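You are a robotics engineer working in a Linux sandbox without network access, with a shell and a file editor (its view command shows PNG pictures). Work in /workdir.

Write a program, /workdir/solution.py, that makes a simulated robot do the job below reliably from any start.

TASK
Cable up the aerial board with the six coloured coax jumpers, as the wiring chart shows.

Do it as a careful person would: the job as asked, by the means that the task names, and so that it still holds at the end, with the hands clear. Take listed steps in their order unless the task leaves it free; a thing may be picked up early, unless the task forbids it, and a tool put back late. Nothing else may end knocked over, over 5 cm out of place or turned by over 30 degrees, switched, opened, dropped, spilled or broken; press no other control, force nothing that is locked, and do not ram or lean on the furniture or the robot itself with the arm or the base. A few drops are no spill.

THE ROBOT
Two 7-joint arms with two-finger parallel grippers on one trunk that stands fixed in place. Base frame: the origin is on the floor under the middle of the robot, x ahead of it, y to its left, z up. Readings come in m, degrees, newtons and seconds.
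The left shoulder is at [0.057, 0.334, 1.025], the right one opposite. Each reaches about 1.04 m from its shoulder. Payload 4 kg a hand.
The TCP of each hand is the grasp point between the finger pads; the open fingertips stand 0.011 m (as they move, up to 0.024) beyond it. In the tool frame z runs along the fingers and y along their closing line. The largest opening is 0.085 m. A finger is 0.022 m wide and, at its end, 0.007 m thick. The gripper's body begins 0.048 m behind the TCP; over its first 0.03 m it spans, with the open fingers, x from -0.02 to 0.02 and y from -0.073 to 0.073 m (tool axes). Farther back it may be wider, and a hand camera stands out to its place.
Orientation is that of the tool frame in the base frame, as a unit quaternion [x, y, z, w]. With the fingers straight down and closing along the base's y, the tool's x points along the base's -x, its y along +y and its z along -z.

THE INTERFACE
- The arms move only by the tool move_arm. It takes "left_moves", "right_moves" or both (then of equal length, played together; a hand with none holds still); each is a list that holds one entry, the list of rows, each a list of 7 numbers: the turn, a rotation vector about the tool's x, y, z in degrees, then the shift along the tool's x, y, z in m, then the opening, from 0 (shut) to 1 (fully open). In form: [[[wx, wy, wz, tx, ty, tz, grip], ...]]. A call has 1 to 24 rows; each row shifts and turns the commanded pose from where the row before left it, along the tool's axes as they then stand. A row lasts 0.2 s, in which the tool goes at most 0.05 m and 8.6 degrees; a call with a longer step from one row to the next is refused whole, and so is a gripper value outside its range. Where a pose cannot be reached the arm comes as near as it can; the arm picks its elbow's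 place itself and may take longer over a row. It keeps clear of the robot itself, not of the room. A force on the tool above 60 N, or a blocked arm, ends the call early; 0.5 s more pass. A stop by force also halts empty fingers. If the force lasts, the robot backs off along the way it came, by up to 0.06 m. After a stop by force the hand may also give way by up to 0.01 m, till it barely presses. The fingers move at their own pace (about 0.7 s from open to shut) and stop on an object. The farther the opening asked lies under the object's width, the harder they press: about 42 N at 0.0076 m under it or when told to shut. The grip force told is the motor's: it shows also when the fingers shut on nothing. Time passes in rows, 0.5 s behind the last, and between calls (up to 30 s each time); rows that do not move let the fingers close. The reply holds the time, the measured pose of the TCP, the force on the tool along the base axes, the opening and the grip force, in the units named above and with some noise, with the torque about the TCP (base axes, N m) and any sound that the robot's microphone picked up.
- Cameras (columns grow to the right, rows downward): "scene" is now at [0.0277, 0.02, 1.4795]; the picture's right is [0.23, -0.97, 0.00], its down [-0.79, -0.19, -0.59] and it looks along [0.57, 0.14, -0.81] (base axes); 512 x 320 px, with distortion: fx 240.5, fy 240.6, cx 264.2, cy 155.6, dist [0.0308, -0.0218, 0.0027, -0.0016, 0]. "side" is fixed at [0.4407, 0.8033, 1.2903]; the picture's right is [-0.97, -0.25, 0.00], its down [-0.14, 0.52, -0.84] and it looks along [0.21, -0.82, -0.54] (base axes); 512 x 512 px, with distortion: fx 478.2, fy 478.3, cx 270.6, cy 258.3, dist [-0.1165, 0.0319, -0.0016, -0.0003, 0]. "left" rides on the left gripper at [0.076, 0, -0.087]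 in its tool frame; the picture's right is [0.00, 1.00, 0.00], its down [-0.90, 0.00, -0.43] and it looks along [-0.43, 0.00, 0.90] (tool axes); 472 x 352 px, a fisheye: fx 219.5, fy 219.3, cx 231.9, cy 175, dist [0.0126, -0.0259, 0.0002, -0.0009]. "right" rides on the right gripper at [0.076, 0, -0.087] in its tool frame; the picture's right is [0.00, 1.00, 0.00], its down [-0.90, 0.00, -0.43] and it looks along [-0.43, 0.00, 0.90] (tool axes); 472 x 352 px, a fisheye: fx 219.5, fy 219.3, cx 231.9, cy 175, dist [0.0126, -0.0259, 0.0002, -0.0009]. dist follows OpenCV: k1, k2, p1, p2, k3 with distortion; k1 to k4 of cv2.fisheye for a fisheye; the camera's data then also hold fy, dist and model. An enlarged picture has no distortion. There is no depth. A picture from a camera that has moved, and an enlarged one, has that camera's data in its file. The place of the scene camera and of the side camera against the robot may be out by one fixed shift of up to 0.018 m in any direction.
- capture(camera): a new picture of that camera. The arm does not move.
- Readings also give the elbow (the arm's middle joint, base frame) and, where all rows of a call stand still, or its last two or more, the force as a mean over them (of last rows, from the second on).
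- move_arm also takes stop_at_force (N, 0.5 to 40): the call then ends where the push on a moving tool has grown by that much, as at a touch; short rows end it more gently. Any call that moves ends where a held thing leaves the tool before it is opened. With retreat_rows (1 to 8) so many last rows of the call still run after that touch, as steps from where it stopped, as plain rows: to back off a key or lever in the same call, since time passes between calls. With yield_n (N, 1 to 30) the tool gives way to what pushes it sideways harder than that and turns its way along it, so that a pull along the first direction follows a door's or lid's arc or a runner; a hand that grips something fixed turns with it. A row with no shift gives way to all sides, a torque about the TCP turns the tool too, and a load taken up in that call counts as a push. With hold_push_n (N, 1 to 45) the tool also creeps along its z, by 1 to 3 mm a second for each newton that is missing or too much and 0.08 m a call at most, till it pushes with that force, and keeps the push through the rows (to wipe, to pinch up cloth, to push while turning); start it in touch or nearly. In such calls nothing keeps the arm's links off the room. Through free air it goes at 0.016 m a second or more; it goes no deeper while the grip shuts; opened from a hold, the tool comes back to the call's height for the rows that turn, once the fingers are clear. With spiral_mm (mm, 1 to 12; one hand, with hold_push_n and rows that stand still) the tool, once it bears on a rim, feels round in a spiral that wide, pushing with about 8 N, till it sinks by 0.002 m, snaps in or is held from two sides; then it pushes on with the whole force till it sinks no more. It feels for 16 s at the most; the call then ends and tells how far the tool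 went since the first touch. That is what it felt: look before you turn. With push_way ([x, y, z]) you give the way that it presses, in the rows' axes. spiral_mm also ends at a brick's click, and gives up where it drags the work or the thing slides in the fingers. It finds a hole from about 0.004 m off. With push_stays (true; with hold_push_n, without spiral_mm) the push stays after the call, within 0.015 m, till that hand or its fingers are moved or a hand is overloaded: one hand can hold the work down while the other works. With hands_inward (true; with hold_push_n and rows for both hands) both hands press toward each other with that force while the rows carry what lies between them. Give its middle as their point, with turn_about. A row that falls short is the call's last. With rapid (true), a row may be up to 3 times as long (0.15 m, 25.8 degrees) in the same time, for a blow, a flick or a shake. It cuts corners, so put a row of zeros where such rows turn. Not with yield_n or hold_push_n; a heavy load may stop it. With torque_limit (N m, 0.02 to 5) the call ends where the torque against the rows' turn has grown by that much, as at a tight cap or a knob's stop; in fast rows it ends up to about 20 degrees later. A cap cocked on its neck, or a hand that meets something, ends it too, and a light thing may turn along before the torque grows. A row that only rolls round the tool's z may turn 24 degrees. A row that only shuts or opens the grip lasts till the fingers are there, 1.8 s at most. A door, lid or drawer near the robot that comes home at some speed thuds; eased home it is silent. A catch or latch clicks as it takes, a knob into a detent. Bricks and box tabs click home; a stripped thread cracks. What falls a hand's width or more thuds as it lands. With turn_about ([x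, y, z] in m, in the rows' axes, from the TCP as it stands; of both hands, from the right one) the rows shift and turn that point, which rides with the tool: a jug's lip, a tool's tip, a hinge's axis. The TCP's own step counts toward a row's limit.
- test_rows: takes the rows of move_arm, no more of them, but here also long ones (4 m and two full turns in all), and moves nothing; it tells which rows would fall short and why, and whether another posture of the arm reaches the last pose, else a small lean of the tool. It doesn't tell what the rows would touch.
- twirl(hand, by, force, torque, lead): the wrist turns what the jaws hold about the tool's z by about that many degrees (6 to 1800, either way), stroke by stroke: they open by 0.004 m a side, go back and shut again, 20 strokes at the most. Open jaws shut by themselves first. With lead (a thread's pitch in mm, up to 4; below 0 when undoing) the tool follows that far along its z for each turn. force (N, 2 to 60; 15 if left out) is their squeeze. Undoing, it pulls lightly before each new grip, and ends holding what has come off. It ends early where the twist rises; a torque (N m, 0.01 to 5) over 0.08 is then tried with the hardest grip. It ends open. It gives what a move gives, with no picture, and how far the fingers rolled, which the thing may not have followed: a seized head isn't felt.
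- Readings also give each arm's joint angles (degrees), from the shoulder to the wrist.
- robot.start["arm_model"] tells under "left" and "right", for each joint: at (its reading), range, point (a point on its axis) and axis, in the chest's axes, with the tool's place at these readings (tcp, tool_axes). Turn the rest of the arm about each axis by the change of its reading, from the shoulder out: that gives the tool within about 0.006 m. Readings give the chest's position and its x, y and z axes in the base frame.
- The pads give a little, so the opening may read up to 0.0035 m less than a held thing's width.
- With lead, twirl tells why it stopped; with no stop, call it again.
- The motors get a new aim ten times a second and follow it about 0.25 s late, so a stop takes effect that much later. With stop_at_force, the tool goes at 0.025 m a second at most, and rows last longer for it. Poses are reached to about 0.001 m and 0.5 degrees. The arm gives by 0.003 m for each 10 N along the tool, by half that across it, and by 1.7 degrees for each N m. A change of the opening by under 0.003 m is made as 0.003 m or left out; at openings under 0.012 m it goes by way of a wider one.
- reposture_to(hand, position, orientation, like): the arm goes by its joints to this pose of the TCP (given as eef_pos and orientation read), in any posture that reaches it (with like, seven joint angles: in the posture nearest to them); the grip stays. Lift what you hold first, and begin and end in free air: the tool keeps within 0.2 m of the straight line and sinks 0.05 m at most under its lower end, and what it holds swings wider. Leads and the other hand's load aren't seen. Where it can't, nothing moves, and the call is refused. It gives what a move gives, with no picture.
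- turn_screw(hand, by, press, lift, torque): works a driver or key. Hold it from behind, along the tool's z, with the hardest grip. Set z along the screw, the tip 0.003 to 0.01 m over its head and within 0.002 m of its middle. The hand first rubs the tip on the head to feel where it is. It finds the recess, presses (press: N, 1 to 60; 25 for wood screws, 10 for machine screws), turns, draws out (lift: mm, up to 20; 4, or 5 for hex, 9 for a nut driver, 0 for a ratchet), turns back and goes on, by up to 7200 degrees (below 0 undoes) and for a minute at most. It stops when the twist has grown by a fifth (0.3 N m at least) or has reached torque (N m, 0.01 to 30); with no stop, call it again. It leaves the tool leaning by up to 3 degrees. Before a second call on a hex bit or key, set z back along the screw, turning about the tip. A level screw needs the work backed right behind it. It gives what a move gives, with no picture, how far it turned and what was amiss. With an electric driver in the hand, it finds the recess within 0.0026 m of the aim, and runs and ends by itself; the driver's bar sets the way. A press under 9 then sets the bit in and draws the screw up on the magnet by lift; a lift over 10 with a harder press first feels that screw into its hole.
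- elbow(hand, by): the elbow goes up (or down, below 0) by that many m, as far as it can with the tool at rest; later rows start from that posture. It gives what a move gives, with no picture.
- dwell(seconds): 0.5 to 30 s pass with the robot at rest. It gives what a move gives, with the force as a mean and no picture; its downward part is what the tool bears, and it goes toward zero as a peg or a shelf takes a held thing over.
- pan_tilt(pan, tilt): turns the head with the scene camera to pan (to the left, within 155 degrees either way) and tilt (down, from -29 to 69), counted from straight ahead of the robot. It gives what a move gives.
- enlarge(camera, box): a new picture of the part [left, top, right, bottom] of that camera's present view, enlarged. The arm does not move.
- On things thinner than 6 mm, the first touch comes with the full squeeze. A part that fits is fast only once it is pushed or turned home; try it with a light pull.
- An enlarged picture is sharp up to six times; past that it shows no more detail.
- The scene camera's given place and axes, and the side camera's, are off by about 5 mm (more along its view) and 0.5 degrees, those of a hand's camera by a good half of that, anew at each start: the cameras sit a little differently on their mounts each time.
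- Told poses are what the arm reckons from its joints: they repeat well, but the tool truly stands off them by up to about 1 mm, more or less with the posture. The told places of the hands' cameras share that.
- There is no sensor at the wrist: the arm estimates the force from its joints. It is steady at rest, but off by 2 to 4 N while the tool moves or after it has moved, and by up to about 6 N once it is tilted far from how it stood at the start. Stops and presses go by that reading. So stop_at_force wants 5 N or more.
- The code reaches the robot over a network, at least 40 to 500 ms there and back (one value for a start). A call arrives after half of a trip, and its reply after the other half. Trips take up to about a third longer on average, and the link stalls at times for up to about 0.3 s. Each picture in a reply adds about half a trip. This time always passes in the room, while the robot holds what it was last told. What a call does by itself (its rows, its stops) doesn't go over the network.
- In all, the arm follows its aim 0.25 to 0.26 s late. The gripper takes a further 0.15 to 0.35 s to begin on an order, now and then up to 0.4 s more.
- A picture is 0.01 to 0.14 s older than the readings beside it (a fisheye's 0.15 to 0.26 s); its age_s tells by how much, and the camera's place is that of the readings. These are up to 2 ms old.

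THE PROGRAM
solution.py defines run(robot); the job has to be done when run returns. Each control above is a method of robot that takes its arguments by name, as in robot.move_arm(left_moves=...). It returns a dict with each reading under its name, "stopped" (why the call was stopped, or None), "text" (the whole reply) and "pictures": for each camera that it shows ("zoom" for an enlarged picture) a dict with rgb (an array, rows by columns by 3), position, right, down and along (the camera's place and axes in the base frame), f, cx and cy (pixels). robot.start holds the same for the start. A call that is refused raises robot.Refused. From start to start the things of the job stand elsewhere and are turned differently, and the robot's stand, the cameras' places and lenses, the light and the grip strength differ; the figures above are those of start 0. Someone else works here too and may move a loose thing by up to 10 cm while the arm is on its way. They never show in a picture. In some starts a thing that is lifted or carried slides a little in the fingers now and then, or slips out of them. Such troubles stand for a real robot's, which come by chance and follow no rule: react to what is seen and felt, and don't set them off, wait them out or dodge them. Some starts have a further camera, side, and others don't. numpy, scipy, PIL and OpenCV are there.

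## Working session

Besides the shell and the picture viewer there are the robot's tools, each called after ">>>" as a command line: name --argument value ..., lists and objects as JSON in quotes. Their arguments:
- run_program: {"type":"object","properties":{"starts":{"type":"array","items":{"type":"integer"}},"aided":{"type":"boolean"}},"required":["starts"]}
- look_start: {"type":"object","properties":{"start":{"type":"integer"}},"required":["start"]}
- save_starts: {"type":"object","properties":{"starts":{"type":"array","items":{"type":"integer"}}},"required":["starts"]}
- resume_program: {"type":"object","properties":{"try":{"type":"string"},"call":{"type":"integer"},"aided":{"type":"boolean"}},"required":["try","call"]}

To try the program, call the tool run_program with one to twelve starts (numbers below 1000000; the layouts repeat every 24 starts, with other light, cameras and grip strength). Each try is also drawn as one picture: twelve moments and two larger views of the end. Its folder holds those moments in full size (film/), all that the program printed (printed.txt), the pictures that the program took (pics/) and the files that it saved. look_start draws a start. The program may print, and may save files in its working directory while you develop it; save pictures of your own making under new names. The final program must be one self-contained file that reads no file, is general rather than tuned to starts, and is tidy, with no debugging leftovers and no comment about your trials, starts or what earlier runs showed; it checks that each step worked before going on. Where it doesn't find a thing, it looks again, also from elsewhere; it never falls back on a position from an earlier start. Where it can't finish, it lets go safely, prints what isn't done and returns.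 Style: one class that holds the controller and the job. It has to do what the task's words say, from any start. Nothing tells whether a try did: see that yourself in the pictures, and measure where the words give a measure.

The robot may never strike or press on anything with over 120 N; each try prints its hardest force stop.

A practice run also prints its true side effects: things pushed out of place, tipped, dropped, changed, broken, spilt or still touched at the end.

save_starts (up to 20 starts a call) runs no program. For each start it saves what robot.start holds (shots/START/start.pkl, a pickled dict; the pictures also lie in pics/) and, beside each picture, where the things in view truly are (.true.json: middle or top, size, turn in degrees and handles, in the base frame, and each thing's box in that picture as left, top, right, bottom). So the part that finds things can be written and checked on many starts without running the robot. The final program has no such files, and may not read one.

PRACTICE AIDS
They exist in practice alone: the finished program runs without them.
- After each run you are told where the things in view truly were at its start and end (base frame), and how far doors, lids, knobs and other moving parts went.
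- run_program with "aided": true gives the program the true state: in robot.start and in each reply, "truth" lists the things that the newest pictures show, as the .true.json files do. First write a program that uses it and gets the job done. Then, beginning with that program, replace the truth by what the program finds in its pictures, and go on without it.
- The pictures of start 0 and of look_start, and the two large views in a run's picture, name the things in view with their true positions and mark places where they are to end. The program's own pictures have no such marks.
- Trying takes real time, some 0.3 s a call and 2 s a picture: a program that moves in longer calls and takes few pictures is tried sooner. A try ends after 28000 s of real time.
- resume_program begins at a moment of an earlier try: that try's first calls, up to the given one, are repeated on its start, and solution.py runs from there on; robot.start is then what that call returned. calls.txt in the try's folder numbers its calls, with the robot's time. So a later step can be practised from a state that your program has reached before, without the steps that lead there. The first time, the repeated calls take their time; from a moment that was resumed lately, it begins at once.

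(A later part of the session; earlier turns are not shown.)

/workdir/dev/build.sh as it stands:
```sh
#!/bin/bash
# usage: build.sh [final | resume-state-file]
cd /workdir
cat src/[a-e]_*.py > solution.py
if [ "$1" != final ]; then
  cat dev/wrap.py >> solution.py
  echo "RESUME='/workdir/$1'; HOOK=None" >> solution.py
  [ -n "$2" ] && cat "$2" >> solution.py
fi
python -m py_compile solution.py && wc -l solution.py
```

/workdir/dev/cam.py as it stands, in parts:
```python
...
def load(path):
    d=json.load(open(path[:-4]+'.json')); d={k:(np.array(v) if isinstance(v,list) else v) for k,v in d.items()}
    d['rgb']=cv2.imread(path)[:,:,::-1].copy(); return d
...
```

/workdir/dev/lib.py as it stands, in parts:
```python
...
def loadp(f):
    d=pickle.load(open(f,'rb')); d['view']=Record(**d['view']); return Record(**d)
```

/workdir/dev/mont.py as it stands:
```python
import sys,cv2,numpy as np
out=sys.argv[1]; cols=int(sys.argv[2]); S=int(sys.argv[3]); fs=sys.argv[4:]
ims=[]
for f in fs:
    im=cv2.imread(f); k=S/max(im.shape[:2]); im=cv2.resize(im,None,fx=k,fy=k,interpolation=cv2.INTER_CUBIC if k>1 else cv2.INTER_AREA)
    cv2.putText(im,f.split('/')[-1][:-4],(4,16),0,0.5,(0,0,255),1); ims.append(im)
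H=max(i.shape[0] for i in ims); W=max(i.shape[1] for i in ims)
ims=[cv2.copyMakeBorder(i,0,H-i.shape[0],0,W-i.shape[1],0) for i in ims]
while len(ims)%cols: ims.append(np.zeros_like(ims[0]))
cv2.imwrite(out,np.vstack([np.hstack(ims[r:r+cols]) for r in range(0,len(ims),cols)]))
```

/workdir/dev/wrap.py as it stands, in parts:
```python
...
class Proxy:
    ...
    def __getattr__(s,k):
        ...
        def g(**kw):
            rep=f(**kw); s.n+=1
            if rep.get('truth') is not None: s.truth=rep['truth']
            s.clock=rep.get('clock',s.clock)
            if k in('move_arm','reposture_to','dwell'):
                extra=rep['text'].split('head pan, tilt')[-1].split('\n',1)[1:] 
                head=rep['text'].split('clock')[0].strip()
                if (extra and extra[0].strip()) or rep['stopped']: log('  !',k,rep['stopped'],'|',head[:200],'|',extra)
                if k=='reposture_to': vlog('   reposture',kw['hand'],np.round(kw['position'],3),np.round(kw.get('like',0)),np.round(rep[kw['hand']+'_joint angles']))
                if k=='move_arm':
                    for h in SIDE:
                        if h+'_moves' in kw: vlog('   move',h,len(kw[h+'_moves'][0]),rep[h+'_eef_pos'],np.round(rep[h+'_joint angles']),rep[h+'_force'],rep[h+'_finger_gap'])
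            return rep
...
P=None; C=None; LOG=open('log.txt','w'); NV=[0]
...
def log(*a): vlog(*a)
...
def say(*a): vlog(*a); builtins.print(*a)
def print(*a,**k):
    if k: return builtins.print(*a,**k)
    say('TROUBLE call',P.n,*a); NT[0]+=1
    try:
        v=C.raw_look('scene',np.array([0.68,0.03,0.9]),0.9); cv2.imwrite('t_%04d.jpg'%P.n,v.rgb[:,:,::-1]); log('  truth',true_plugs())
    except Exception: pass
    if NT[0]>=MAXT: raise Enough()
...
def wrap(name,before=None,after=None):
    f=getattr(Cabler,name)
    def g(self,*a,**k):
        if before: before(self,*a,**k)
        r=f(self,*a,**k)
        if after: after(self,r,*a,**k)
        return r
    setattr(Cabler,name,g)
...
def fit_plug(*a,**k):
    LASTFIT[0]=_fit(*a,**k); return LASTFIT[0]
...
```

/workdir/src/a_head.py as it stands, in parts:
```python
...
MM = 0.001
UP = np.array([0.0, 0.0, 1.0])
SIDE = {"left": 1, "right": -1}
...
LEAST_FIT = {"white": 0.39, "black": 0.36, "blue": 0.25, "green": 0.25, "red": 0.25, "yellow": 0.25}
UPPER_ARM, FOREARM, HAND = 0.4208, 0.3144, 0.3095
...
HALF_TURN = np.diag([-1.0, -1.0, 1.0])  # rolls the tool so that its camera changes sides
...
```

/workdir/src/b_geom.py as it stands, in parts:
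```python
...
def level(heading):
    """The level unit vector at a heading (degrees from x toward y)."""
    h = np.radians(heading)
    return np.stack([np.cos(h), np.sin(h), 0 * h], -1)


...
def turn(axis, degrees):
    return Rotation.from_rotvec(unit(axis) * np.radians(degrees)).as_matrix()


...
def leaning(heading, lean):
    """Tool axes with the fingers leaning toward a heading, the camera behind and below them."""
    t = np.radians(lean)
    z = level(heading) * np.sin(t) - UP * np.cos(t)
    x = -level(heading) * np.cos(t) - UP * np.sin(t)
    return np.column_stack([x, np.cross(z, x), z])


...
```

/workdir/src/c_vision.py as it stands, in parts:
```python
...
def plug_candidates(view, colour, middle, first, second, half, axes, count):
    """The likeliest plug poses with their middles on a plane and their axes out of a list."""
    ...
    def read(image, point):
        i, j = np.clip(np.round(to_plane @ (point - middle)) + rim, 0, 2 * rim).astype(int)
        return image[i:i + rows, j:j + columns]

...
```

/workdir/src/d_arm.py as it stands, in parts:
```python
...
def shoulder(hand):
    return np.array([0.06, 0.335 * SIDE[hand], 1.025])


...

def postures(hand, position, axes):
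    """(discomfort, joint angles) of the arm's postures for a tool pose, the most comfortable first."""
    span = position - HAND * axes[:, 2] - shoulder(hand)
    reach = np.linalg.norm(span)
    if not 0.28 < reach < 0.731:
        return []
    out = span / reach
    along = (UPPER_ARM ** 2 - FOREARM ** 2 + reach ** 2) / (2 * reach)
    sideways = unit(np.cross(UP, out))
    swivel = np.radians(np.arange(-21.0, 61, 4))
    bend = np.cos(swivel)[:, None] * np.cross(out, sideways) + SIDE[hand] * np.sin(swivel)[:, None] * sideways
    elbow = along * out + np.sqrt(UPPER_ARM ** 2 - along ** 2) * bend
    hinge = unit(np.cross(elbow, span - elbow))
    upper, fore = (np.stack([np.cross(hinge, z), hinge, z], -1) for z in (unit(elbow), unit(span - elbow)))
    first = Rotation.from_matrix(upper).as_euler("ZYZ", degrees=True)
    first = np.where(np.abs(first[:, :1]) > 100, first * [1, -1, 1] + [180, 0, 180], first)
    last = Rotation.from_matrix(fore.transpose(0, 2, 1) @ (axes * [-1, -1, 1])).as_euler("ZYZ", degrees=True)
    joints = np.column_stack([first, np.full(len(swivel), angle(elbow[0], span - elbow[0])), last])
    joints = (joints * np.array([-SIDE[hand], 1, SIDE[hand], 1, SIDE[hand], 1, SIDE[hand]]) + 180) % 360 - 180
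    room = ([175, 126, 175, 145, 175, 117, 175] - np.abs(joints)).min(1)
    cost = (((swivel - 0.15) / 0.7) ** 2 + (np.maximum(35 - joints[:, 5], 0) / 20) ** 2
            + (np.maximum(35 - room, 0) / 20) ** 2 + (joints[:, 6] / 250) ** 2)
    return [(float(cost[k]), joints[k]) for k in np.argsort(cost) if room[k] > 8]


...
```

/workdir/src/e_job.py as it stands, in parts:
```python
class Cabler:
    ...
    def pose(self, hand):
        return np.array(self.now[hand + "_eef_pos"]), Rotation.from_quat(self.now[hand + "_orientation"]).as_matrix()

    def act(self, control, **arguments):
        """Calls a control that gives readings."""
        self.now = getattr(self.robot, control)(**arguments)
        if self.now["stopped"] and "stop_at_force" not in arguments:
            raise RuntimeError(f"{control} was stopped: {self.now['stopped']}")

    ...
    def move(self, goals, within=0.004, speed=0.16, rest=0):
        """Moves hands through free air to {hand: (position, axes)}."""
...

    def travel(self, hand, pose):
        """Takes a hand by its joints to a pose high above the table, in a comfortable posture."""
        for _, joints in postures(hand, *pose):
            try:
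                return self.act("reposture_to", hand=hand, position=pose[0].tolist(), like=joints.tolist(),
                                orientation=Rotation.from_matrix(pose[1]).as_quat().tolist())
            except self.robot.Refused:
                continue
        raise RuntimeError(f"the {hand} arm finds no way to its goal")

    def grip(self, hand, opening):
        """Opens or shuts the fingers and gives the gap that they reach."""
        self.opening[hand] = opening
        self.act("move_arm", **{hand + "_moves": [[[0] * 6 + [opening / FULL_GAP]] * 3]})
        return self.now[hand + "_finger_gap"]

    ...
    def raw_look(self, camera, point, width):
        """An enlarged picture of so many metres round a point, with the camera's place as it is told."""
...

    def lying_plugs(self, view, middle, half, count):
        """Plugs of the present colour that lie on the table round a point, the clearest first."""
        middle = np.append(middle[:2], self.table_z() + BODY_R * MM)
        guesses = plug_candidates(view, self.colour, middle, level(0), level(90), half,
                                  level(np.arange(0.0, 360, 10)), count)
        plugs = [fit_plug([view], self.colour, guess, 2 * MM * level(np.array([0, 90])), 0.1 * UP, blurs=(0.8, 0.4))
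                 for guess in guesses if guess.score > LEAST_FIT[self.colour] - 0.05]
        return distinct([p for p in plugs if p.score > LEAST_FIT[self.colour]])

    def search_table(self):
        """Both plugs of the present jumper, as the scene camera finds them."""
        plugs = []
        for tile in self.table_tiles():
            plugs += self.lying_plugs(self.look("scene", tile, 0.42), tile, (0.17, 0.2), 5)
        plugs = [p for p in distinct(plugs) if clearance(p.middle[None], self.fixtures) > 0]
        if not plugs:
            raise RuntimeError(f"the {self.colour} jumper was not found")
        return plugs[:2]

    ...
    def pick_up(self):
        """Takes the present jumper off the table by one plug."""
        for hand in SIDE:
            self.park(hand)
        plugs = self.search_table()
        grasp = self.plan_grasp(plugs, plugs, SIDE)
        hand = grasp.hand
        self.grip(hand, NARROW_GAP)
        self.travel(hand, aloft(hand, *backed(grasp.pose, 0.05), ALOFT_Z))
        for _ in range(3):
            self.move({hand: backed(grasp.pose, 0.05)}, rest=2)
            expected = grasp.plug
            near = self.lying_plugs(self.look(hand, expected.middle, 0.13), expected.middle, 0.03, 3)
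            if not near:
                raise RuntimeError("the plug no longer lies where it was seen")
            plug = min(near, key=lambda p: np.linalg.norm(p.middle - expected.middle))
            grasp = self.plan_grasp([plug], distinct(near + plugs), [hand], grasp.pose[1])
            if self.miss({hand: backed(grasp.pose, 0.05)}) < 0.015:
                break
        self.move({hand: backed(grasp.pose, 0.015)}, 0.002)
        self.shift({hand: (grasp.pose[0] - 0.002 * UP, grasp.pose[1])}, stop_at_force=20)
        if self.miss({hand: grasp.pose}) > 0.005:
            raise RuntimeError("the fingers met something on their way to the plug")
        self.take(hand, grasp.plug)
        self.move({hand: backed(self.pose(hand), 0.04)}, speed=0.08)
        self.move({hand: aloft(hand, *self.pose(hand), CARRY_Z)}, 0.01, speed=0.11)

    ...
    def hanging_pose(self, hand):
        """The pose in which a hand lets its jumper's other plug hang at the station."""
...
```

```bash
cd /workdir; grep -v "   move" runs/021_start4/log.txt | cut -c1-200 | head -30; ls runs/021_start4 | head -50; grep -v "   move" runs/021_start5/log.txt | cut -c1-200 | head -40; tail -12 runs/021_start5/calls.txt | cut -c1-400
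```

```text
1 4    reposture left [0.47 0.42 1.12] [-26.  15. -20.  76.   5.  90.  97.] [-26.  16. -19.  75.   5.  90.  98.]
2 6    reposture right [ 0.47 -0.42  1.12] [-26.  15. -20.  76.   5.  90.  97.] [-25.  15. -17.  75.   4.  90.  98.]
11 15    reposture left [0.532 0.029 0.906] [ 30.  31. -20. 103.  56.  39.  92.] [ 29.  32. -21. 103.  57.  39.  91.]
14 21    reposture left [0.623 0.068 0.946] [  4.  35. -18.  87. -16.  38.  53.] [  3.  35. -20.  87. -15.  38.  53.]
17 32    reposture left [0.644 0.1   0.935] [  12.   46.   -9.   58.   -5.   72. -107.] [  13.   46.   -6.   59.   -7.   72. -105.]
20 36    reposture left [0.611 0.152 0.89 ] [ -7.  40. -11.  93. -44.  45. -74.] [ -7.  41. -10.  93. -44.  46. -74.]
24 42    reposture left [0.47 0.42 1.12] [-26.  15. -20.  76.   5.  90. -83.] [-26.  16. -19.  75.   5.  90. -82.]
25 46    reposture right [0.531 0.028 0.906] [ 37.  35. -18.  95.  53.  43.  92.] [ 36.  36. -19.  95.  53.  43.  92.]
28 52    reposture right [ 0.621 -0.007  0.947] [ 11.  37. -17.  83. -12.  38.  44.] [ 11.  37. -18.  83. -12.  38.  46.]
31 63    reposture right [ 0.645 -0.043  0.936] [  18.   50.   -9.   52.   -5.   74. -112.] [  18.   49.   -8.   52.   -5.   74. -111.]
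34 67    reposture right [ 0.612 -0.095  0.889] [ -0.  41. -10.  92. -45.  42. -79.] [ -1.  41. -10.  91. -45.  43. -78.]
38 74    reposture right [ 0.47 -0.42  1.12] [-26.  15. -20.  76.   5.  90. -83.] [-26.  16. -19.  76.   5.  90. -82.]
38 74 board [0.6196 0.0425 0.7915 2.3285] {'scene': array([ 0.8, -7.5, -4.6,  5.2,  3.2,  2.4]), 'left': array([ 0.5,  1.1,  5.6, -0.4, -1. ,  1.8]), 'right': array([ 2.4, -1.2,  3.2,  2.2,  0.7,  0.5
38 74 board [0.6196 0.0425 0.7915 2.3303] {'scene': array([ 1.4, -7.6, -4.6,  5.1,  2.5,  2.4]), 'left': array([ 0.6,  1.2,  5.7, -0.2, -1.3,  1.9]), 'right': array([ 2.5, -1.1,  3.2,  2.6,  0.3,  0.6
38 74 fixtures [(array([0.701 , 0.5   , 0.7408]), 90, array([0.074, 0.145, 0.047]))]
39 74 == step white {'left': None, 'right': None} 0
39 74 pick_up
44 74   lying [ 0.8595 -0.1174  0.7477] -68 0.6 err [-2.5  1.6  0.7] tilt 90
45 74   lying [ 0.8597 -0.1177  0.7477] -68 0.59 err [-2.3  1.3  0.7] tilt 90
45 74   lying [ 0.8155 -0.1357  0.7477] -68 0.58 err [-1.5  1.3  0.7] tilt 90
45 74   grasp right 3.9 [ 0.8089 -0.1301  0.7687] z [ 0.2541 -0.1944 -0.9474] y [-0.7896 -0.6074 -0.0872] x [ 0.5585 -0.7703  0.3078] D 0.722
47 86    reposture right [ 0.796 -0.12   1.   ] [ 21.  54.  -8.  36.  26.  71. -84.] [ 20.  54.  -8.  37.  26.  70. -84.]
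49 89 TROUBLE call 49 white jumper: the plug no longer lies where it was seen
50 89   truth [(array([ 0.862, -0.119,  0.747]), 90), (array([ 0.817, -0.137,  0.747]), 90)]
53 94 == step white {'left': None, 'right': None} 0
53 94 pick_up
54 97    reposture right [ 0.47 -0.42  1.12] [-26.  15. -20.  76.   5.  90. -83.] [-25.  15. -18.  76.   5.  90. -82.]
59 97   lying [ 0.8595 -0.1174  0.7477] -68 0.6 err [-2.5  1.6  0.7] tilt 90
60 97   lying [ 0.8597 -0.1177  0.7477] -68 0.58 err [-2.3  1.3  0.7] tilt 90
60 97   lying [ 0.8154 -0.1357  0.7477] -68 0.58 err [-1.6  1.3  0.7] tilt 90
calls.txt
chart.pkl
film
film.png
log.txt
o_0049_white_lying.jpg
o_0064_white_lying.jpg
o_0079_white_lying.jpg
o_0094_white_lying.jpg
o_0109_white_lying.jpg
pics
printed.txt
s_0039.pkl
s_0053.pkl
s_0068.pkl
s_0083.pkl
s_0098.pkl
solution.py
t_0050.jpg
t_0065.jpg
t_0080.jpg
t_0095.jpg
t_0110.jpg
v_0040.pkl
v_0041.pkl
v_0042.pkl
v_0043.pkl
v_0044.pkl
v_0045.pkl
v_0049.pkl
v_0055.pkl
v_0056.pkl
v_0057.pkl
v_0058.pkl
v_0059.pkl
v_0060.pkl
v_0064.pkl
v_0070.pkl
v_0071.pkl
v_0072.pkl
v_0073.pkl
v_0074.pkl
v_0075.pkl
v_0079.pkl
v_0085.pkl
v_0086.pkl
v_0087.pkl
v_0088.pkl
v_0089.pkl
v_0090.pkl
1 8    reposture left [0.47 0.42 1.12] [-26.  15. -20.  76.   5.  90.  97.] [-26.  15. -18.  76.   5.  90.  98.]
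2 11    reposture right [ 0.47 -0.42  1.12] [-26.  15. -20.  76.   5.  90.  97.] [-26.  16. -19.  76.   5.  90.  98.]
11 20    reposture left [0.55  0.064 0.906] [ 24.  31. -21. 105.  57.  36.  95.] [ 24.  31. -21. 105.  57.  36.  95.]
14 26    reposture left [0.642 0.101 0.947] [  1.  36. -18.  85. -17.  41.  58.] [ -1.  37. -20.  84. -15.  41.  57.]
17 37    reposture left [0.664 0.136 0.935] [   9.   48.   -9.   55.   -5.   74. -103.] [   9.   48.   -7.   55.   -6.   74. -102.]
20 41    reposture left [0.63  0.188 0.889] [-10.  43. -10.  88. -42.  49. -74.] [-10.  43. -10.  88. -42.  50. -73.]
24 48    reposture left [0.47 0.42 1.12] [-26.  15. -20.  76.   5.  90. -83.] [-26.  16. -19.  76.   5.  90. -82.]
25 52    reposture right [0.551 0.065 0.907] [ 40.  40. -17.  86.  49.  47.  97.] [ 39.  40. -18.  86.  50.  47.  96.]
28 57    reposture right [0.643 0.025 0.946] [ 15.  41. -16.  76.  -9.  40.  41.] [ 14.  41. -18.  75.  -7.  40.  40.]
31 68    reposture right [ 0.663 -0.008  0.936] [  21.   55.   -8.   40.   -4.   80. -115.] [  21.   55.   -7.   41.   -6.   80. -114.]
34 72    reposture right [ 0.63  -0.059  0.89 ] [  4.  43. -10.  87. -43.  41. -84.] [  3.  44. -10.  86. -43.  42. -84.]
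38 78    reposture right [ 0.47 -0.42  1.12] [-26.  15. -20.  76.   5.  90. -83.] [-26.  16. -19.  75.   5.  90. -82.]
38 78 board [0.6211 0.0789 0.7911 0.6354] {'scene': array([ 2.5,  9.8, -3. ,  8.2,  0.1,  0.1]), 'left': array([-1.2, -1.5, -4. , -3.5,  1.4,  2.9]), 'right': array([-1.6,  2.1, -6.1,  0.9,  2.7,  6.9
38 78 board [0.6208 0.079  0.7909 0.4636] {'scene': array([ 0.4, 10.6, -3.4,  8.5,  2.4,  2.5]), 'left': array([-0.7, -2. , -3.8, -3.9, -2.2,  3.6]), 'right': array([-0.2,  1.8, -6.2, -0.1, -2.2,  9.2
38 78 fixtures [(array([0.6995, 0.4992, 0.7402]), 1, array([0.1513, 0.0769, 0.047 ]))]
39 78 == step white {'left': None, 'right': None} 0
39 78 pick_up
44 78   lying [0.8684 0.0089 0.7471] -88 0.52 err [-0.6 -2.1  0.1] tilt 89
44 78   lying [0.8201 0.0064 0.7471] -87 0.5 err [-0.9 -1.6  0.1] tilt 90
45 78   grasp left 5.5 [0.8633 0.0194 0.7665] z [ 0.2761 -0.6539 -0.7044] y [-0.9479 -0.3064 -0.0872] x [ 0.1589 -0.6918  0.7044] D 0.728
47 97    reposture left [0.849 0.052 1.   ] [  2.  61. -12.  37. -37.  56.  85.] [  2.  61. -13.  37. -36.  56.  85.]
49 100   lying [0.8713 0.0098 0.7471] -88 0.52 err [ 2.3 -1.2  0.1] tilt 89
49 100   grasp left 5.9 [0.8647 0.0194 0.7665] z [ 0.367  -0.6075 -0.7044] y [-0.8942 -0.4391 -0.0872] x [ 0.2564 -0.6619  0.7044] D 0.704
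54 111 == step white {'left': False, 'right': None} 0
54 111 take_hanging right
54 111 TROUBLE call 54 white jumper: the left arm finds no way to its goal
55 111   truth [(array([0.862, 0.036, 1.164]), 102), (array([0.823, 0.099, 0.918]), 10)]
56 118 == step white {'left': False, 'right': None} 0
56 118 take_hanging right
56 118 TROUBLE call 56 white jumper: the left arm finds no way to its goal
57 118   truth [(array([0.862, 0.036, 1.164]), 102), (array([0.823, 0.099, 0.918]), 10)]
58 125 == step white {'left': False, 'right': None} 0
58 125 take_hanging right
58 125 TROUBLE call 58 white jumper: the left arm finds no way to its goal
59 125   truth [(array([0.862, 0.036, 1.164]), 102), (array([0.823, 0.098, 0.918]), 10)]
60 132 == step white {'left': False, 'right': None} 0
60 132 take_hanging right
60 132 TROUBLE call 60 white jumper: the left arm finds no way to its goal
61 132   truth [(array([0.862, 0.036, 1.164]), 102), (array([0.823, 0.098, 0.918]), 10)]
62 140 == step white {'left': False, 'right': None} 0
52 105.0 s move_arm
53 106.4 s move_arm
54 110.7 s move_arm
55 116.4 s enlarge
56 117.8 s dwell
57 123.7 s enlarge
58 125.0 s dwell
59 130.8 s enlarge
60 132.2 s dwell
61 138.1 s enlarge
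62 139.5 s dwell
63 145.2 s enlarge
```

```bash
cd /workdir; python dev/mont.py v/m.png 2 500 runs/021_start4/o_0049_white_lying.jpg runs/021_start5/o_0049_white_lying.jpg runs/021_start5/t_0055.jpg; cat > dev/t6.py <<'EOF'
exec(open('/workdir/dev/lib.py').read())
d=loadp('runs/021_start4/v_0049.pkl')
mid=d.point.copy(); mid[2]=0.7477
g=plug_candidates(d.view,'white',mid,level(0),level(90),0.03,level(np.arange(0.,360,10)),3)
for c in g:
    p=fit_plug([d.view],'white',c,2*MM*level(np.array([0,90])),0.1*UP,blurs=(0.8,0.4))
    print(c,p)
print(d.truth)
EOF
python dev/t6.py; python - <<'EOF'
import pickle
d,n=pickle.load(open('/workdir/runs/021_start5/s_0054.pkl','rb'))
print(d['held'], d['now']['left_joint angles'],d['now']['left_finger_gap'])
EOF
```

```text
namespace(middle=array([ 0.815, -0.136,  0.748]), axis=array([ 0.342, -0.94 ,  0.   ]), score=0.5041359066963196) namespace(middle=array([ 0.816, -0.136,  0.748]), axis=array([ 0.365, -0.931,  0.   ]), score=0.3589111864566803, scores=[0.3589111864566803])
namespace(middle=array([ 0.813, -0.13 ,  0.748]), axis=array([-0.342,  0.94 ,  0.   ]), score=0.42824238538742065) namespace(middle=array([ 0.813, -0.129,  0.748]), axis=array([-0.364,  0.931,  0.   ]), score=0.2402614951133728, scores=[0.2402614951133728])
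namespace(middle=array([ 0.816, -0.137,  0.748]), axis=array([-0.342,  0.94 ,  0.   ]), score=0.3623805344104767) namespace(middle=array([ 0.816, -0.135,  0.748]), axis=array([-0.328,  0.945,  0.   ]), score=0.202875018119812, scores=[0.202875018119812])
[(array([ 0.862, -0.119,  0.747]), 90), (array([ 0.817, -0.137,  0.747]), 90)]
{'left': namespace(middle=array([-0.00512726,  0.        ,  0.02206081]), axis=array([0.73349846, 0.        , 0.67969111]), firm=False), 'right': None} [2.7, 48.9, -14.0, 36.5, -34.4, 52.1, 73.8] 0.014
```

View /workdir/v/m.png

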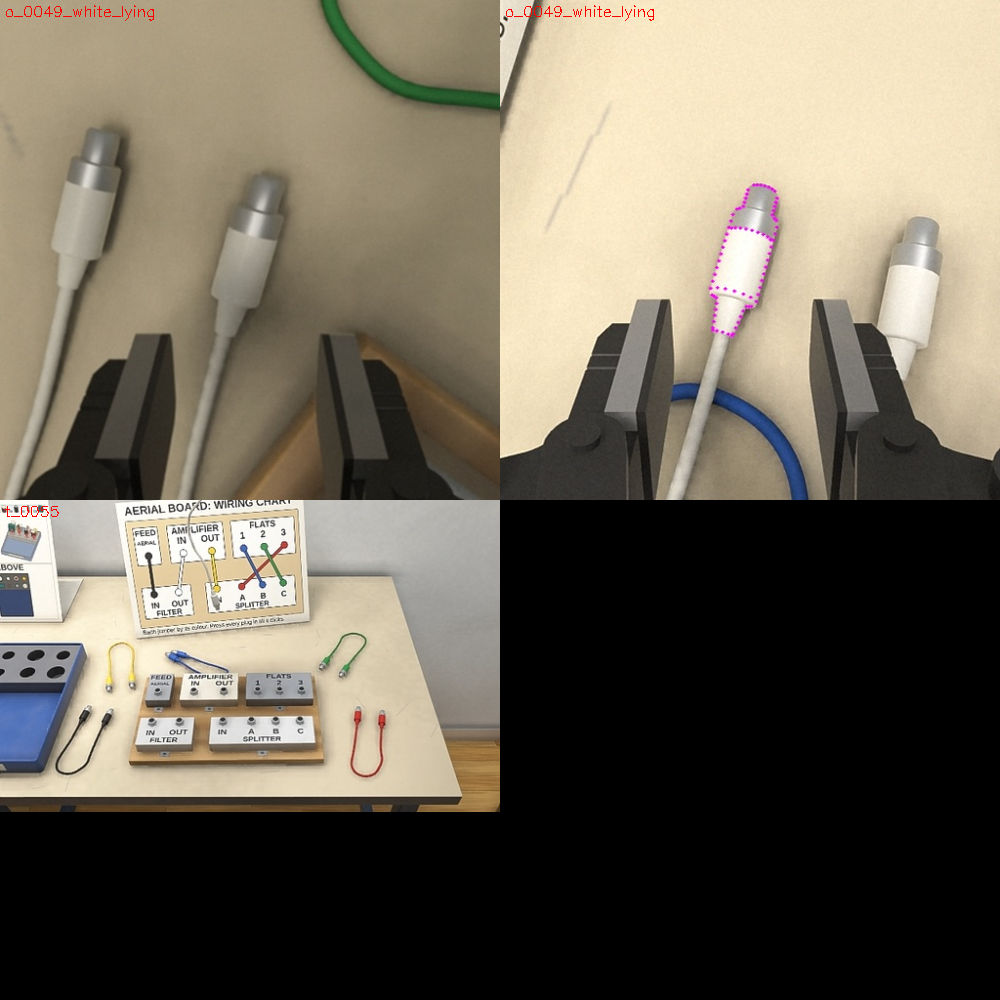

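```bash
cd /workdir; python - <<'EOF'
s=open('dev/wrap.py').read()
s=s.replace("            rep=f(**kw); s.n+=1\n","""            try: rep=f(**kw)
            except s.Refused as e:
                log('  refused',k,str(e)[:200],np.round(kw.get('position',0),3),np.round(kw.get('like',0))); raise
            s.n+=1
""")
open('dev/wrap.py','w').write(s)
EOF
cat > dev/h1.py <<'EOF'
MAXT=1
EOF
dev/build.sh runs/021_start5/s_0054.pkl dev/h1.py; python dev/mont.py v/m.png 2 700 runs/021_start5/pics/*00[3-8]*zoom.png 2>&1 | tail -1; ls runs/021_start5/pics | head -40
```

```text
1197 solution.py
000_left.json
000_left.png
000_right.json
000_right.png
000_scene.json
000_scene.png
000_side.json
000_side.png
005_scene.json
005_scene.png
006_zoom.json
006_zoom.png
007_zoom.json
007_zoom.png
008_zoom.json
008_zoom.png
009_zoom.json
009_zoom.png
010_zoom.json
010_zoom.png
011_zoom.json
011_zoom.png
015_zoom.json
015_zoom.png
019_zoom.json
019_zoom.png
023_zoom.json
023_zoom.png
027_zoom.json
027_zoom.png
034_zoom.json
034_zoom.png
038_zoom.json
038_zoom.png
042_zoom.json
042_zoom.png
046_zoom.json
046_zoom.png
050_zoom.json
050_zoom.png
```

>>> resume_program --try "021_start5" --call 54 --aided true

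```text
start 5: the program ran to its end; ended at 117 s after 22 calls; force stops 0; side effects: white jumper a is still touched; picture: runs/022_start5/film.png
truly, at the start (base frame, m): black coax jumper middle [0.584, 0.357, 0.743]; black coax plug middle [0.672, 0.365, 0.747], turned -77.0 degrees; black coax plug middle [0.664, 0.318, 0.747], turned 77.0 degrees; white coax jumper middle [0.841, 0.095, 0.743]; white coax plug middle [0.869, 0.011, 0.747], turned 92.0 degrees; white coax plug middle [0.821, 0.008, 0.747], turned 2.0 degrees; yellow coax jumper middle [0.848, 0.33, 0.743]; yellow coax plug middle [0.768, 0.289, 0.747], turned -81.0 degrees; yellow coax plug middle [0.759, 0.336, 0.747], turned -80.0 degrees; red coax jumper middle [0.58, -0.193, 0.743]; red coax plug middle [0.669, -0.187, 0.747], turned -100.0 degrees; red coax plug middle [0.659, -0.234, 0.747], turned -101.0 degrees; blue coax jumper middle [0.854, 0.101, 0.744]; blue coax plug middle [0.803, 0.174, 0.747], turned -78.0 degrees; blue coax plug middle [0.848, 0.19, 0.747], turned -161.0 degrees; green coax jumper middle [0.886, -0.197, 0.743]
truly, at the end (base frame, m): black coax jumper middle [0.584, 0.357, 0.743]; black coax plug middle [0.672, 0.365, 0.747], turned -77.0 degrees; black coax plug middle [0.664, 0.318, 0.747], turned 77.0 degrees; white coax jumper middle [0.84, 0.111, 1.059]; white coax plug middle [0.862, 0.036, 1.164], turned -4.0 degrees; white coax plug middle [0.823, 0.099, 0.918], turned -18.0 degrees; yellow coax jumper middle [0.848, 0.33, 0.743]; yellow coax plug middle [0.768, 0.289, 0.747], turned -81.0 degrees; yellow coax plug middle [0.759, 0.336, 0.747], turned -80.0 degrees; red coax jumper middle [0.58, -0.193, 0.743];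 red coax plug middle [0.669, -0.187, 0.747], turned -100.0 degrees; red coax plug middle [0.659, -0.234, 0.747], turned -101.0 degrees; blue coax jumper middle [0.803, 0.132, 0.751]; blue coax plug middle [0.843, 0.211, 0.748], turned 151.0 degrees; blue coax plug middle [0.854, 0.195, 0.747], turned 159.0 degrees; green coax jumper middle [0.886, -0.197, 0.743]
TROUBLE call 54 white jumper: the left arm finds no way to its goal
end: calls 55 clock 110.7 seated 0
```

```bash
cd /workdir; cut -c1-260 runs/022_start5/log.txt | head -30; python dev/mont.py v/m.png 2 700 runs/021_start5/pics/009_zoom.png runs/021_start5/pics/010_zoom.png runs/021_start5/t_0055.jpg
```

```text
54 111 == step white {'left': False, 'right': None} 0
54 111 take_hanging right
54 111   refused reposture_to it found no way there; nothing moved [0.617 0.068 1.147] [  -1.   30.  -12.   65.  -38.   72. -102.]
54 111   refused reposture_to it found no way there; nothing moved [0.617 0.068 1.147] [  -4.   30.  -18.   65.  -34.   71. -104.]
54 111   refused reposture_to it found no way there; nothing moved [0.617 0.068 1.147] [   3.   30.   -5.   65.  -42.   74. -100.]
54 111   refused reposture_to it found no way there; nothing moved [0.617 0.068 1.147] [  -8.   31.  -25.   65.  -30.   70. -106.]
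54 111   refused reposture_to it found no way there; nothing moved [0.617 0.068 1.147] [  7.  29.   2.  65. -45.  76. -98.]
54 111   refused reposture_to it found no way there; nothing moved [0.617 0.068 1.147] [ -11.   32.  -31.   65.  -26.   69. -108.]
54 111   refused reposture_to it found no way there; nothing moved [0.617 0.068 1.147] [ 10.  30.   8.  65. -49.  78. -96.]
54 111   refused reposture_to it found no way there; nothing moved [0.617 0.068 1.147] [ -14.   33.  -37.   65.  -22.   68. -111.]
54 111   refused reposture_to it found no way there; nothing moved [0.617 0.068 1.147] [ 14.  30.  15.  65. -53.  79. -95.]
54 111   refused reposture_to it found no way there; nothing moved [0.617 0.068 1.147] [ -16.   34.  -43.   65.  -18.   67. -113.]
54 111   refused reposture_to it found no way there; nothing moved [0.617 0.068 1.147] [ 17.  31.  22.  65. -56.  81. -93.]
54 111   refused reposture_to it found no way there; nothing moved [0.617 0.068 1.147] [ -18.   35.  -48.   65.  -14.   66. -116.]
54 111   refused reposture_to it found no way there; nothing moved [0.617 0.068 1.147] [ 21.  31.  28.  65. -59.  84. -92.]
54 111   refused reposture_to it found no way there; nothing moved [0.617 0.068 1.147] [ -20.   37.  -53.   65.  -10.   65. -118.]
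54 111   refused reposture_to it found no way there; nothing moved [0.617 0.068 1.147] [ 24.  32.  34.  65. -63.  86. -91.]
54 111   refused reposture_to it found no way there; nothing moved [0.617 0.068 1.147] [ -22.   38.  -58.   65.   -6.   65. -121.]
54 111   refused reposture_to it found no way there; nothing moved [0.617 0.068 1.147] [ -24.   40.  -63.   65.   -1.   65. -124.]
54 111   refused reposture_to it found no way there; nothing moved [0.617 0.068 1.147] [ -25.   42.  -67.   65.    3.   65. -126.]
54 111   refused reposture_to it found no way there; nothing moved [0.617 0.068 1.147] [ -26.   43.  -72.   65.    7.   65. -129.]
54 111   refused reposture_to it found no way there; nothing moved [0.617 0.068 1.147] [ -26.   45.  -76.   65.   12.   66. -132.]
54 111   refused reposture_to it found no way there; nothing moved [0.617 0.068 1.147] [ -27.   47.  -80.   65.   16.   66. -134.]
54 111 TROUBLE call 54 white jumper: the left arm finds no way to its goal
55 111   truth [(array([0.862, 0.036, 1.164]), 102), (array([0.823, 0.099, 0.918]), 10)]
55 111 end: calls 55 clock 110.7 seated 0
```

View /workdir/v/m.png

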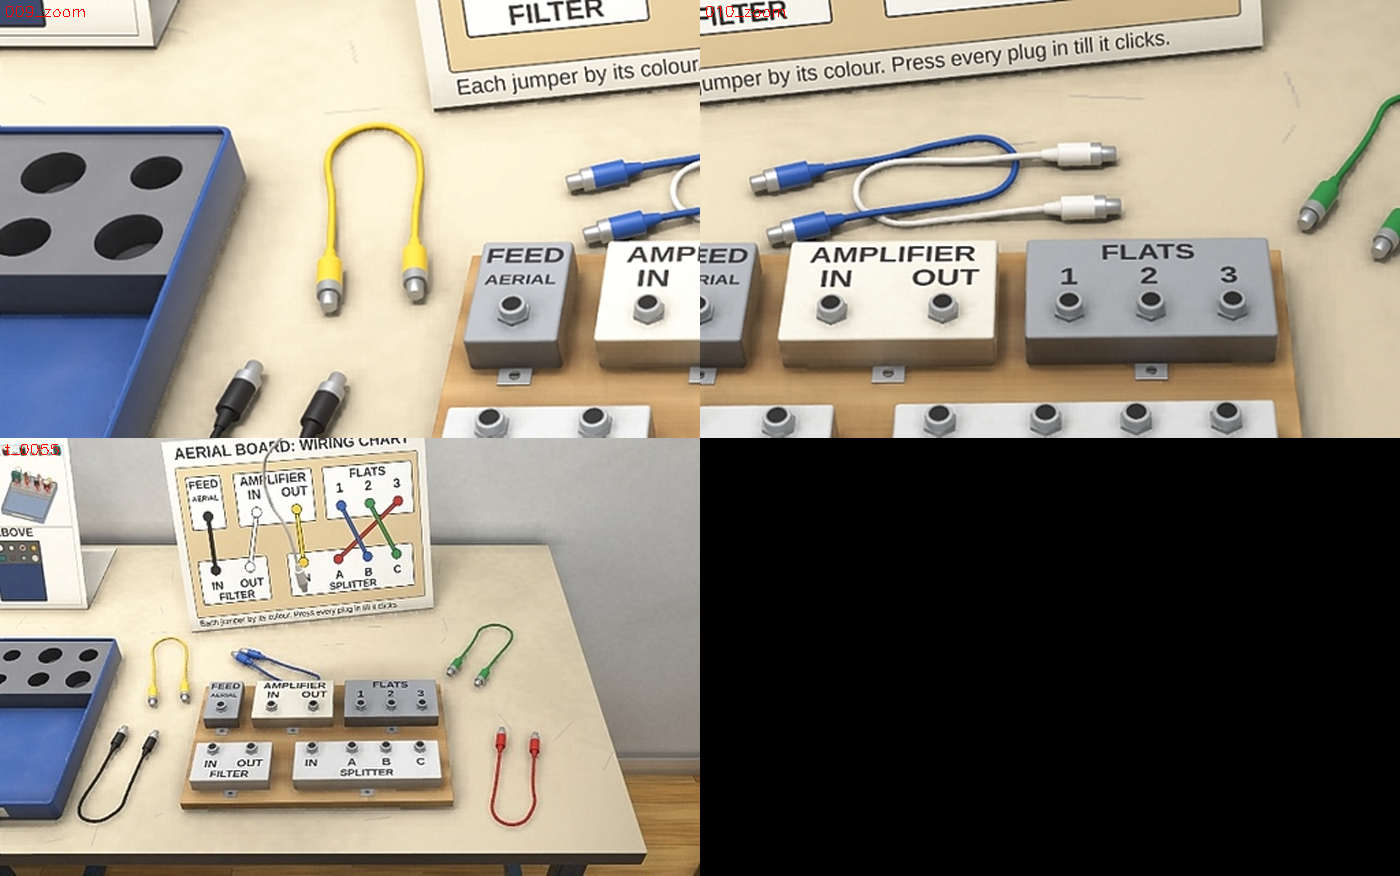

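```bash
cd /workdir; cat > dev/h1.py <<'EOF'
def HOOK(C):
    def tr(tag,pose):
        j=postures('left',*pose)[0][1]
        try:
            C.act("reposture_to", hand='left', position=pose[0].tolist(), like=j.tolist(), orientation=Rotation.from_matrix(pose[1]).as_quat().tolist()); say(tag,'ok',np.round(j)); return True
        except P.Refused as e: say(tag,'refused',np.round(j)); return False
    goal=C.hanging_pose('left')
    p,a=C.pose('left')
    C.move({'left':(p-[0.1,0,0],a)},0.01)
    if not tr('after 0.1',goal):
        C.move({'left':(p-[0.2,0,0],a)},0.01)
        if not tr('after 0.2',goal):
            tr('no roll',(goal[0],goal[1]@HALF_TURN))
            tr('quarter',(goal[0],goal[1]@turn(UP,90)))
            tr('goal',goal)
    v=C.raw_look('scene',np.array([0.68,0.03,1.05]),0.7); cv2.imwrite('t_x.jpg',v.rgb[:,:,::-1])
EOF
dev/build.sh runs/021_start5/s_0054.pkl dev/h1.py
```

```text
1212 solution.py
```

>>> resume_program --try "021_start5" --call 54 --aided true

```text
start 5: the program ran to its end; ended at 129 s after 8 calls; force stops 0; side effects: white jumper a is still touched; picture: runs/023_start5/film.png
truly, at the start (base frame, m): black coax jumper middle [0.584, 0.357, 0.743]; black coax plug middle [0.672, 0.365, 0.747], turned -77.0 degrees; black coax plug middle [0.664, 0.318, 0.747], turned 77.0 degrees; white coax jumper middle [0.841, 0.095, 0.743]; white coax plug middle [0.869, 0.011, 0.747], turned 92.0 degrees; white coax plug middle [0.821, 0.008, 0.747], turned 2.0 degrees; yellow coax jumper middle [0.848, 0.33, 0.743]; yellow coax plug middle [0.768, 0.289, 0.747], turned -81.0 degrees; yellow coax plug middle [0.759, 0.336, 0.747], turned -80.0 degrees; red coax jumper middle [0.58, -0.193, 0.743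]; red coax plug middle [0.669, -0.187, 0.747], turned -100.0 degrees; red coax plug middle [0.659, -0.234, 0.747], turned -101.0 degrees; blue coax jumper middle [0.854, 0.101, 0.744]; blue coax plug middle [0.803, 0.174, 0.747], turned -78.0 degrees; blue coax plug middle [0.848, 0.19, 0.747], turned -161.0 degrees; green coax jumper middle [0.886, -0.197, 0.743]
truly, at the end (base frame, m): black coax jumper middle [0.584, 0.357, 0.743]; black coax plug middle [0.672, 0.365, 0.747], turned -77.0 degrees; black coax plug middle [0.664, 0.318, 0.747], turned 77.0 degrees; white coax jumper middle [0.582, 0.015, 1.093]; white coax plug middle [0.621, 0.05, 1.136], turned -85.0 degrees; white coax plug middle [0.587, -0.011, 0.953], turned 71.0 degrees; yellow coax jumper middle [0.848, 0.33, 0.743]; yellow coax plug middle [0.768, 0.289, 0.747], turned -81.0 degrees; yellow coax plug middle [0.759, 0.336, 0.747], turned -80.0 degrees; red coax jumper middle [0.58, -0.193, 0.743]; red coax plug middle [0.669, -0.187, 0.747], turned -100.0 degrees; red coax plug middle [0.659, -0.234, 0.747], turned -101.0 degrees; blue coax jumper middle [0.803, 0.132, 0.751]; blue coax plug middle [0.843, 0.211, 0.748], turned 151.0 degrees; blue coax plug middle [0.854, 0.195, 0.747], turned 159.0 degrees; green coax jumper middle [0.886, -0.197, 0.743]
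after 0.1 refused [  -1.   30.  -12.   65.  -38.   72. -102.]
after 0.2 refused [  -1.   30.  -12.   65.  -38.   72. -102.]
no roll ok [ -4.  30. -18.  65. -34.  71.  76.]
quarter ok [ -1.  30. -12.  65. -38.  72. -12.]
goal ok [  -1.   30.  -12.   65.  -38.   72. -102.]
end: calls 60 clock 128.2 seated 0
```

```bash
cd /workdir; python - <<'EOF'
s=open('src/d_arm.py').read()
s=s.replace('''def postures(hand, position, axes):''','''def joint_senses(hand):
    return np.array([-SIDE[hand], 1, SIDE[hand], 1, SIDE[hand], 1, SIDE[hand]])


def tool_pose(hand, joints):
    q = joints * joint_senses(hand)
    upper = Rotation.from_euler("ZYZ", q[:3], degrees=True).as_matrix()
    fore = upper @ turn([0, 1, 0], q[3])
    axes = fore @ Rotation.from_euler("ZYZ", q[4:], degrees=True).as_matrix() @ HALF_TURN
    return shoulder(hand) + UPPER_ARM * upper[:, 2] + FOREARM * fore[:, 2] + HAND * axes[:, 2], axes


def postures(hand, position, axes):''')
s=s.replace("(joints * np.array([-SIDE[hand], 1, SIDE[hand], 1, SIDE[hand], 1, SIDE[hand]]) + 180)","(joints * joint_senses(hand) + 180)")
open('src/d_arm.py','w').write(s)
s=open('src/e_job.py').read()
i=s.index("    def travel("); j=s.index("    def grip(")
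s=s[:i]+'''    def reposture(self, hand, pose, joints):
        """Goes by the joints to a pose; False if the arm finds no way."""
        try:
            self.act("reposture_to", hand=hand, position=pose[0].tolist(), like=joints.tolist(),
                     orientation=Rotation.from_matrix(pose[1]).as_quat().tolist())
        except self.robot.Refused:
            return False
        return True

    def travel(self, hand, pose):
        """Takes a hand to a pose high above the table, in a comfortable posture; with a jumper, in stages."""
        choices = [joints for _, joints in postures(hand, *pose)]
        if choices and self.held[hand]:
            present = np.array(self.now[hand + "_joint angles"])
            for joints in np.linspace(present, choices[0], 2 + int(np.abs(choices[0] - present).max() / 75))[1:-1]:
                self.reposture(hand, tool_pose(hand, joints), joints)
        if not any(self.reposture(hand, pose, joints) for joints in choices):
            raise RuntimeError(f"the {hand} arm finds no way to its goal")

'''+s[j:]
s=s.replace("def lying_plugs(self, view, middle, half, count):","def lying_plugs(self, view, middle, half, count, least):")
s=s.replace("guess.score > LEAST_FIT[self.colour] - 0.05]","guess.score > least - 0.05]").replace("if p.score > LEAST_FIT[self.colour]])","if p.score > least])")
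s=s.replace("tile, (0.17, 0.2), 5)","tile, (0.17, 0.2), 5, LEAST_FIT[self.colour])")
s=s.replace("expected.middle, 0.03, 3)","expected.middle, 0.03, 3, 0.24)")
s=s.replace("plug = min(near, key=lambda p: np.linalg.norm(p.middle - expected.middle))","plug = max(near, key=lambda p: p.score - 5 * np.linalg.norm(p.middle - expected.middle))")
open('src/e_job.py','w').write(s)
EOF
cat > dev/t6.py <<'EOF'
exec(open('/workdir/dev/lib.py').read())
for h in SIDE:
    pose=(np.array([0.62,0.05*SIDE[h],1.1]),leaning(-80*SIDE[h],45))
    j=postures(h,*pose)[0][1]; p,a=tool_pose(h,j); print(p-pose[0],np.abs(a-pose[1]).max())
EOF
python dev/t6.py; dev/build.sh
```

```text
[ 0. -0.  0.] 2.2694068846362825e-12
[0. 0. 0.] 2.269517906938745e-12
1217 solution.py
```

>>> run_program --starts '[4,5]' --aided true

```text
start 4: the program ran to its end; ended at 1260 s after 795 calls; force stops 0; side effects: red jumper a is still touched; red jumper b is still touched; picture: runs/024_start4/film.png
truly, at the start (base frame, m): black coax jumper middle [0.586, 0.261, 0.743]; black coax plug middle [0.669, 0.295, 0.747], turned -76.0 degrees; black coax plug middle [0.675, 0.247, 0.747], turned 94.0 degrees; white coax jumper middle [0.807, -0.048, 0.743]; white coax plug middle [0.862, -0.119, 0.747], turned 21.0 degrees; white coax plug middle [0.817, -0.137, 0.747], turned 22.0 degrees; yellow coax jumper middle [0.837, 0.269, 0.743]; yellow coax plug middle [0.748, 0.283, 0.747], turned -117.0 degrees; yellow coax plug middle [0.769, 0.327, 0.747], turned -117.0 degrees; red coax jumper middle [0.544, -0.241, 0.743]; red coax plug middle [0.632, -0.223, 0.747], turned -92.0 degrees; red coax plug middle [0.629, -0.271, 0.747], turned -93.0 degrees; blue coax jumper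 middle [0.854, 0.114, 0.743]; blue coax plug middle [0.818, 0.196, 0.747], turned 12.0 degrees; blue coax plug middle [0.866, 0.203, 0.747], turned 10.0 degrees; green coax jumper middle [0.801, -0.235, 0.743]
truly, at the end (base frame, m): black coax jumper middle [0.659, 0.196, 0.882]; black coax plug middle [0.695, 0.178, 0.803], turned 147.0 degrees; black coax plug middle [0.616, 0.172, 0.803], turned 141.0 degrees; white coax jumper middle [0.664, 0.075, 0.844]; white coax plug middle [0.701, 0.106, 0.803], turned 89.0 degrees; white coax plug middle [0.62, 0.12, 0.803], turned 152.0 degrees; yellow coax jumper middle [0.67, 0.08, 0.859]; yellow coax plug middle [0.626, 0.039, 0.803], turned -152.0 degrees; yellow coax plug middle [0.705, 0.046, 0.803], turned -125.0 degrees; red coax jumper middle [0.673, -0.08, 0.935]; red coax plug middle [0.608, -0.036, 0.904], turned -134.0 degrees; red coax plug middle [0.704, -0.109, 0.825], turned -146.0 degrees; blue coax jumper middle [0.664, -0.004, 0.853]; blue coax plug middle [0.634, -0.061, 0.803], turned -145.0 degrees; blue coax plug middle [0.71, -0.022, 0.803], turned -140.0 degrees; green coax jumper middle [0.703, -0.136, 0.783]
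TROUBLE call 616 red jumper: the plug did not click into FLATS 3
TROUBLE call 631 red jumper: the hanging plug was lost from sight
TROUBLE call 701 red jumper: the plug did not click into FLATS 3
TROUBLE call 714 red jumper: the hanging plug was lost from sight
TROUBLE call 794 red jumper: the plug did not click into FLATS 3
end: calls 795 clock 1259.9 seated 10

start 5: the program ran to its end; ended at 210 s after 115 calls; force stops 0; side effects: white jumper b is still touched; white jumper is still touched; picture: runs/024_start5/film.png
truly, at the start (base frame, m): black coax jumper middle [0.584, 0.357, 0.743]; black coax plug middle [0.672, 0.365, 0.747], turned -77.0 degrees; black coax plug middle [0.664, 0.318, 0.747], turned 77.0 degrees; white coax jumper middle [0.841, 0.095, 0.743]; white coax plug middle [0.869, 0.011, 0.747], turned 92.0 degrees; white coax plug middle [0.821, 0.008, 0.747], turned 2.0 degrees; yellow coax jumper middle [0.848, 0.33, 0.743]; yellow coax plug middle [0.768, 0.289, 0.747], turned -81.0 degrees; yellow coax plug middle [0.759, 0.336, 0.747], turned -80.0 degrees; red coax jumper middle [0.58, -0.193, 0.743]; red coax plug middle [0.669, -0.187, 0.747], turned -100.0 degrees; red coax plug middle [0.659, -0.234, 0.747], turned -101.0 degrees; blue coax jumper middle [0.854, 0.101, 0.744]; blue coax plug middle [0.803, 0.174, 0.747], turned -78.0 degrees; blue coax plug middle [0.848, 0.19, 0.747], turned -161.0 degrees; green coax jumper middle [0.886, -0.197, 0.743]
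truly, at the end (base frame, m): black coax jumper middle [0.584, 0.357, 0.743]; black coax plug middle [0.672, 0.365, 0.747], turned -77.0 degrees; black coax plug middle [0.664, 0.318, 0.747], turned 77.0 degrees; white coax jumper middle [0.609, -0.039, 1.114]; white coax plug middle [0.61, -0.034, 0.993], turned 89.0 degrees; white coax plug middle [0.574, 0.0, 1.131], turned 48.0 degrees; yellow coax jumper middle [0.848, 0.33, 0.743]; yellow coax plug middle [0.768, 0.289, 0.747], turned -81.0 degrees; yellow coax plug middle [0.759, 0.336, 0.747], turned -80.0 degrees; red coax jumper middle [0.58, -0.193, 0.743]; red coax plug middle [0.669, -0.187, 0.747], turned -100.0 degrees; red coax plug middle [0.659, -0.234, 0.747], turned -101.0 degrees; blue coax jumper middle [0.827, 0.093, 0.743]; blue coax plug middle [0.796, 0.177, 0.747], turned -178.0 degrees; blue coax plug middle [0.848, 0.18, 0.747], turned 179.0 degrees; green coax jumper middle [0.886, -0.197, 0.743]
TROUBLE call 83 white jumper: the hanging plug was lost from sight
TROUBLE call 99 white jumper: a hand fell short of its goal
TROUBLE call 104 white jumper: a hand fell short of its goal
TROUBLE call 109 white jumper: a hand fell short of its goal
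TROUBLE call 114 white jumper: a hand fell short of its goal
end: calls 115 clock 209.4 seated 0
```

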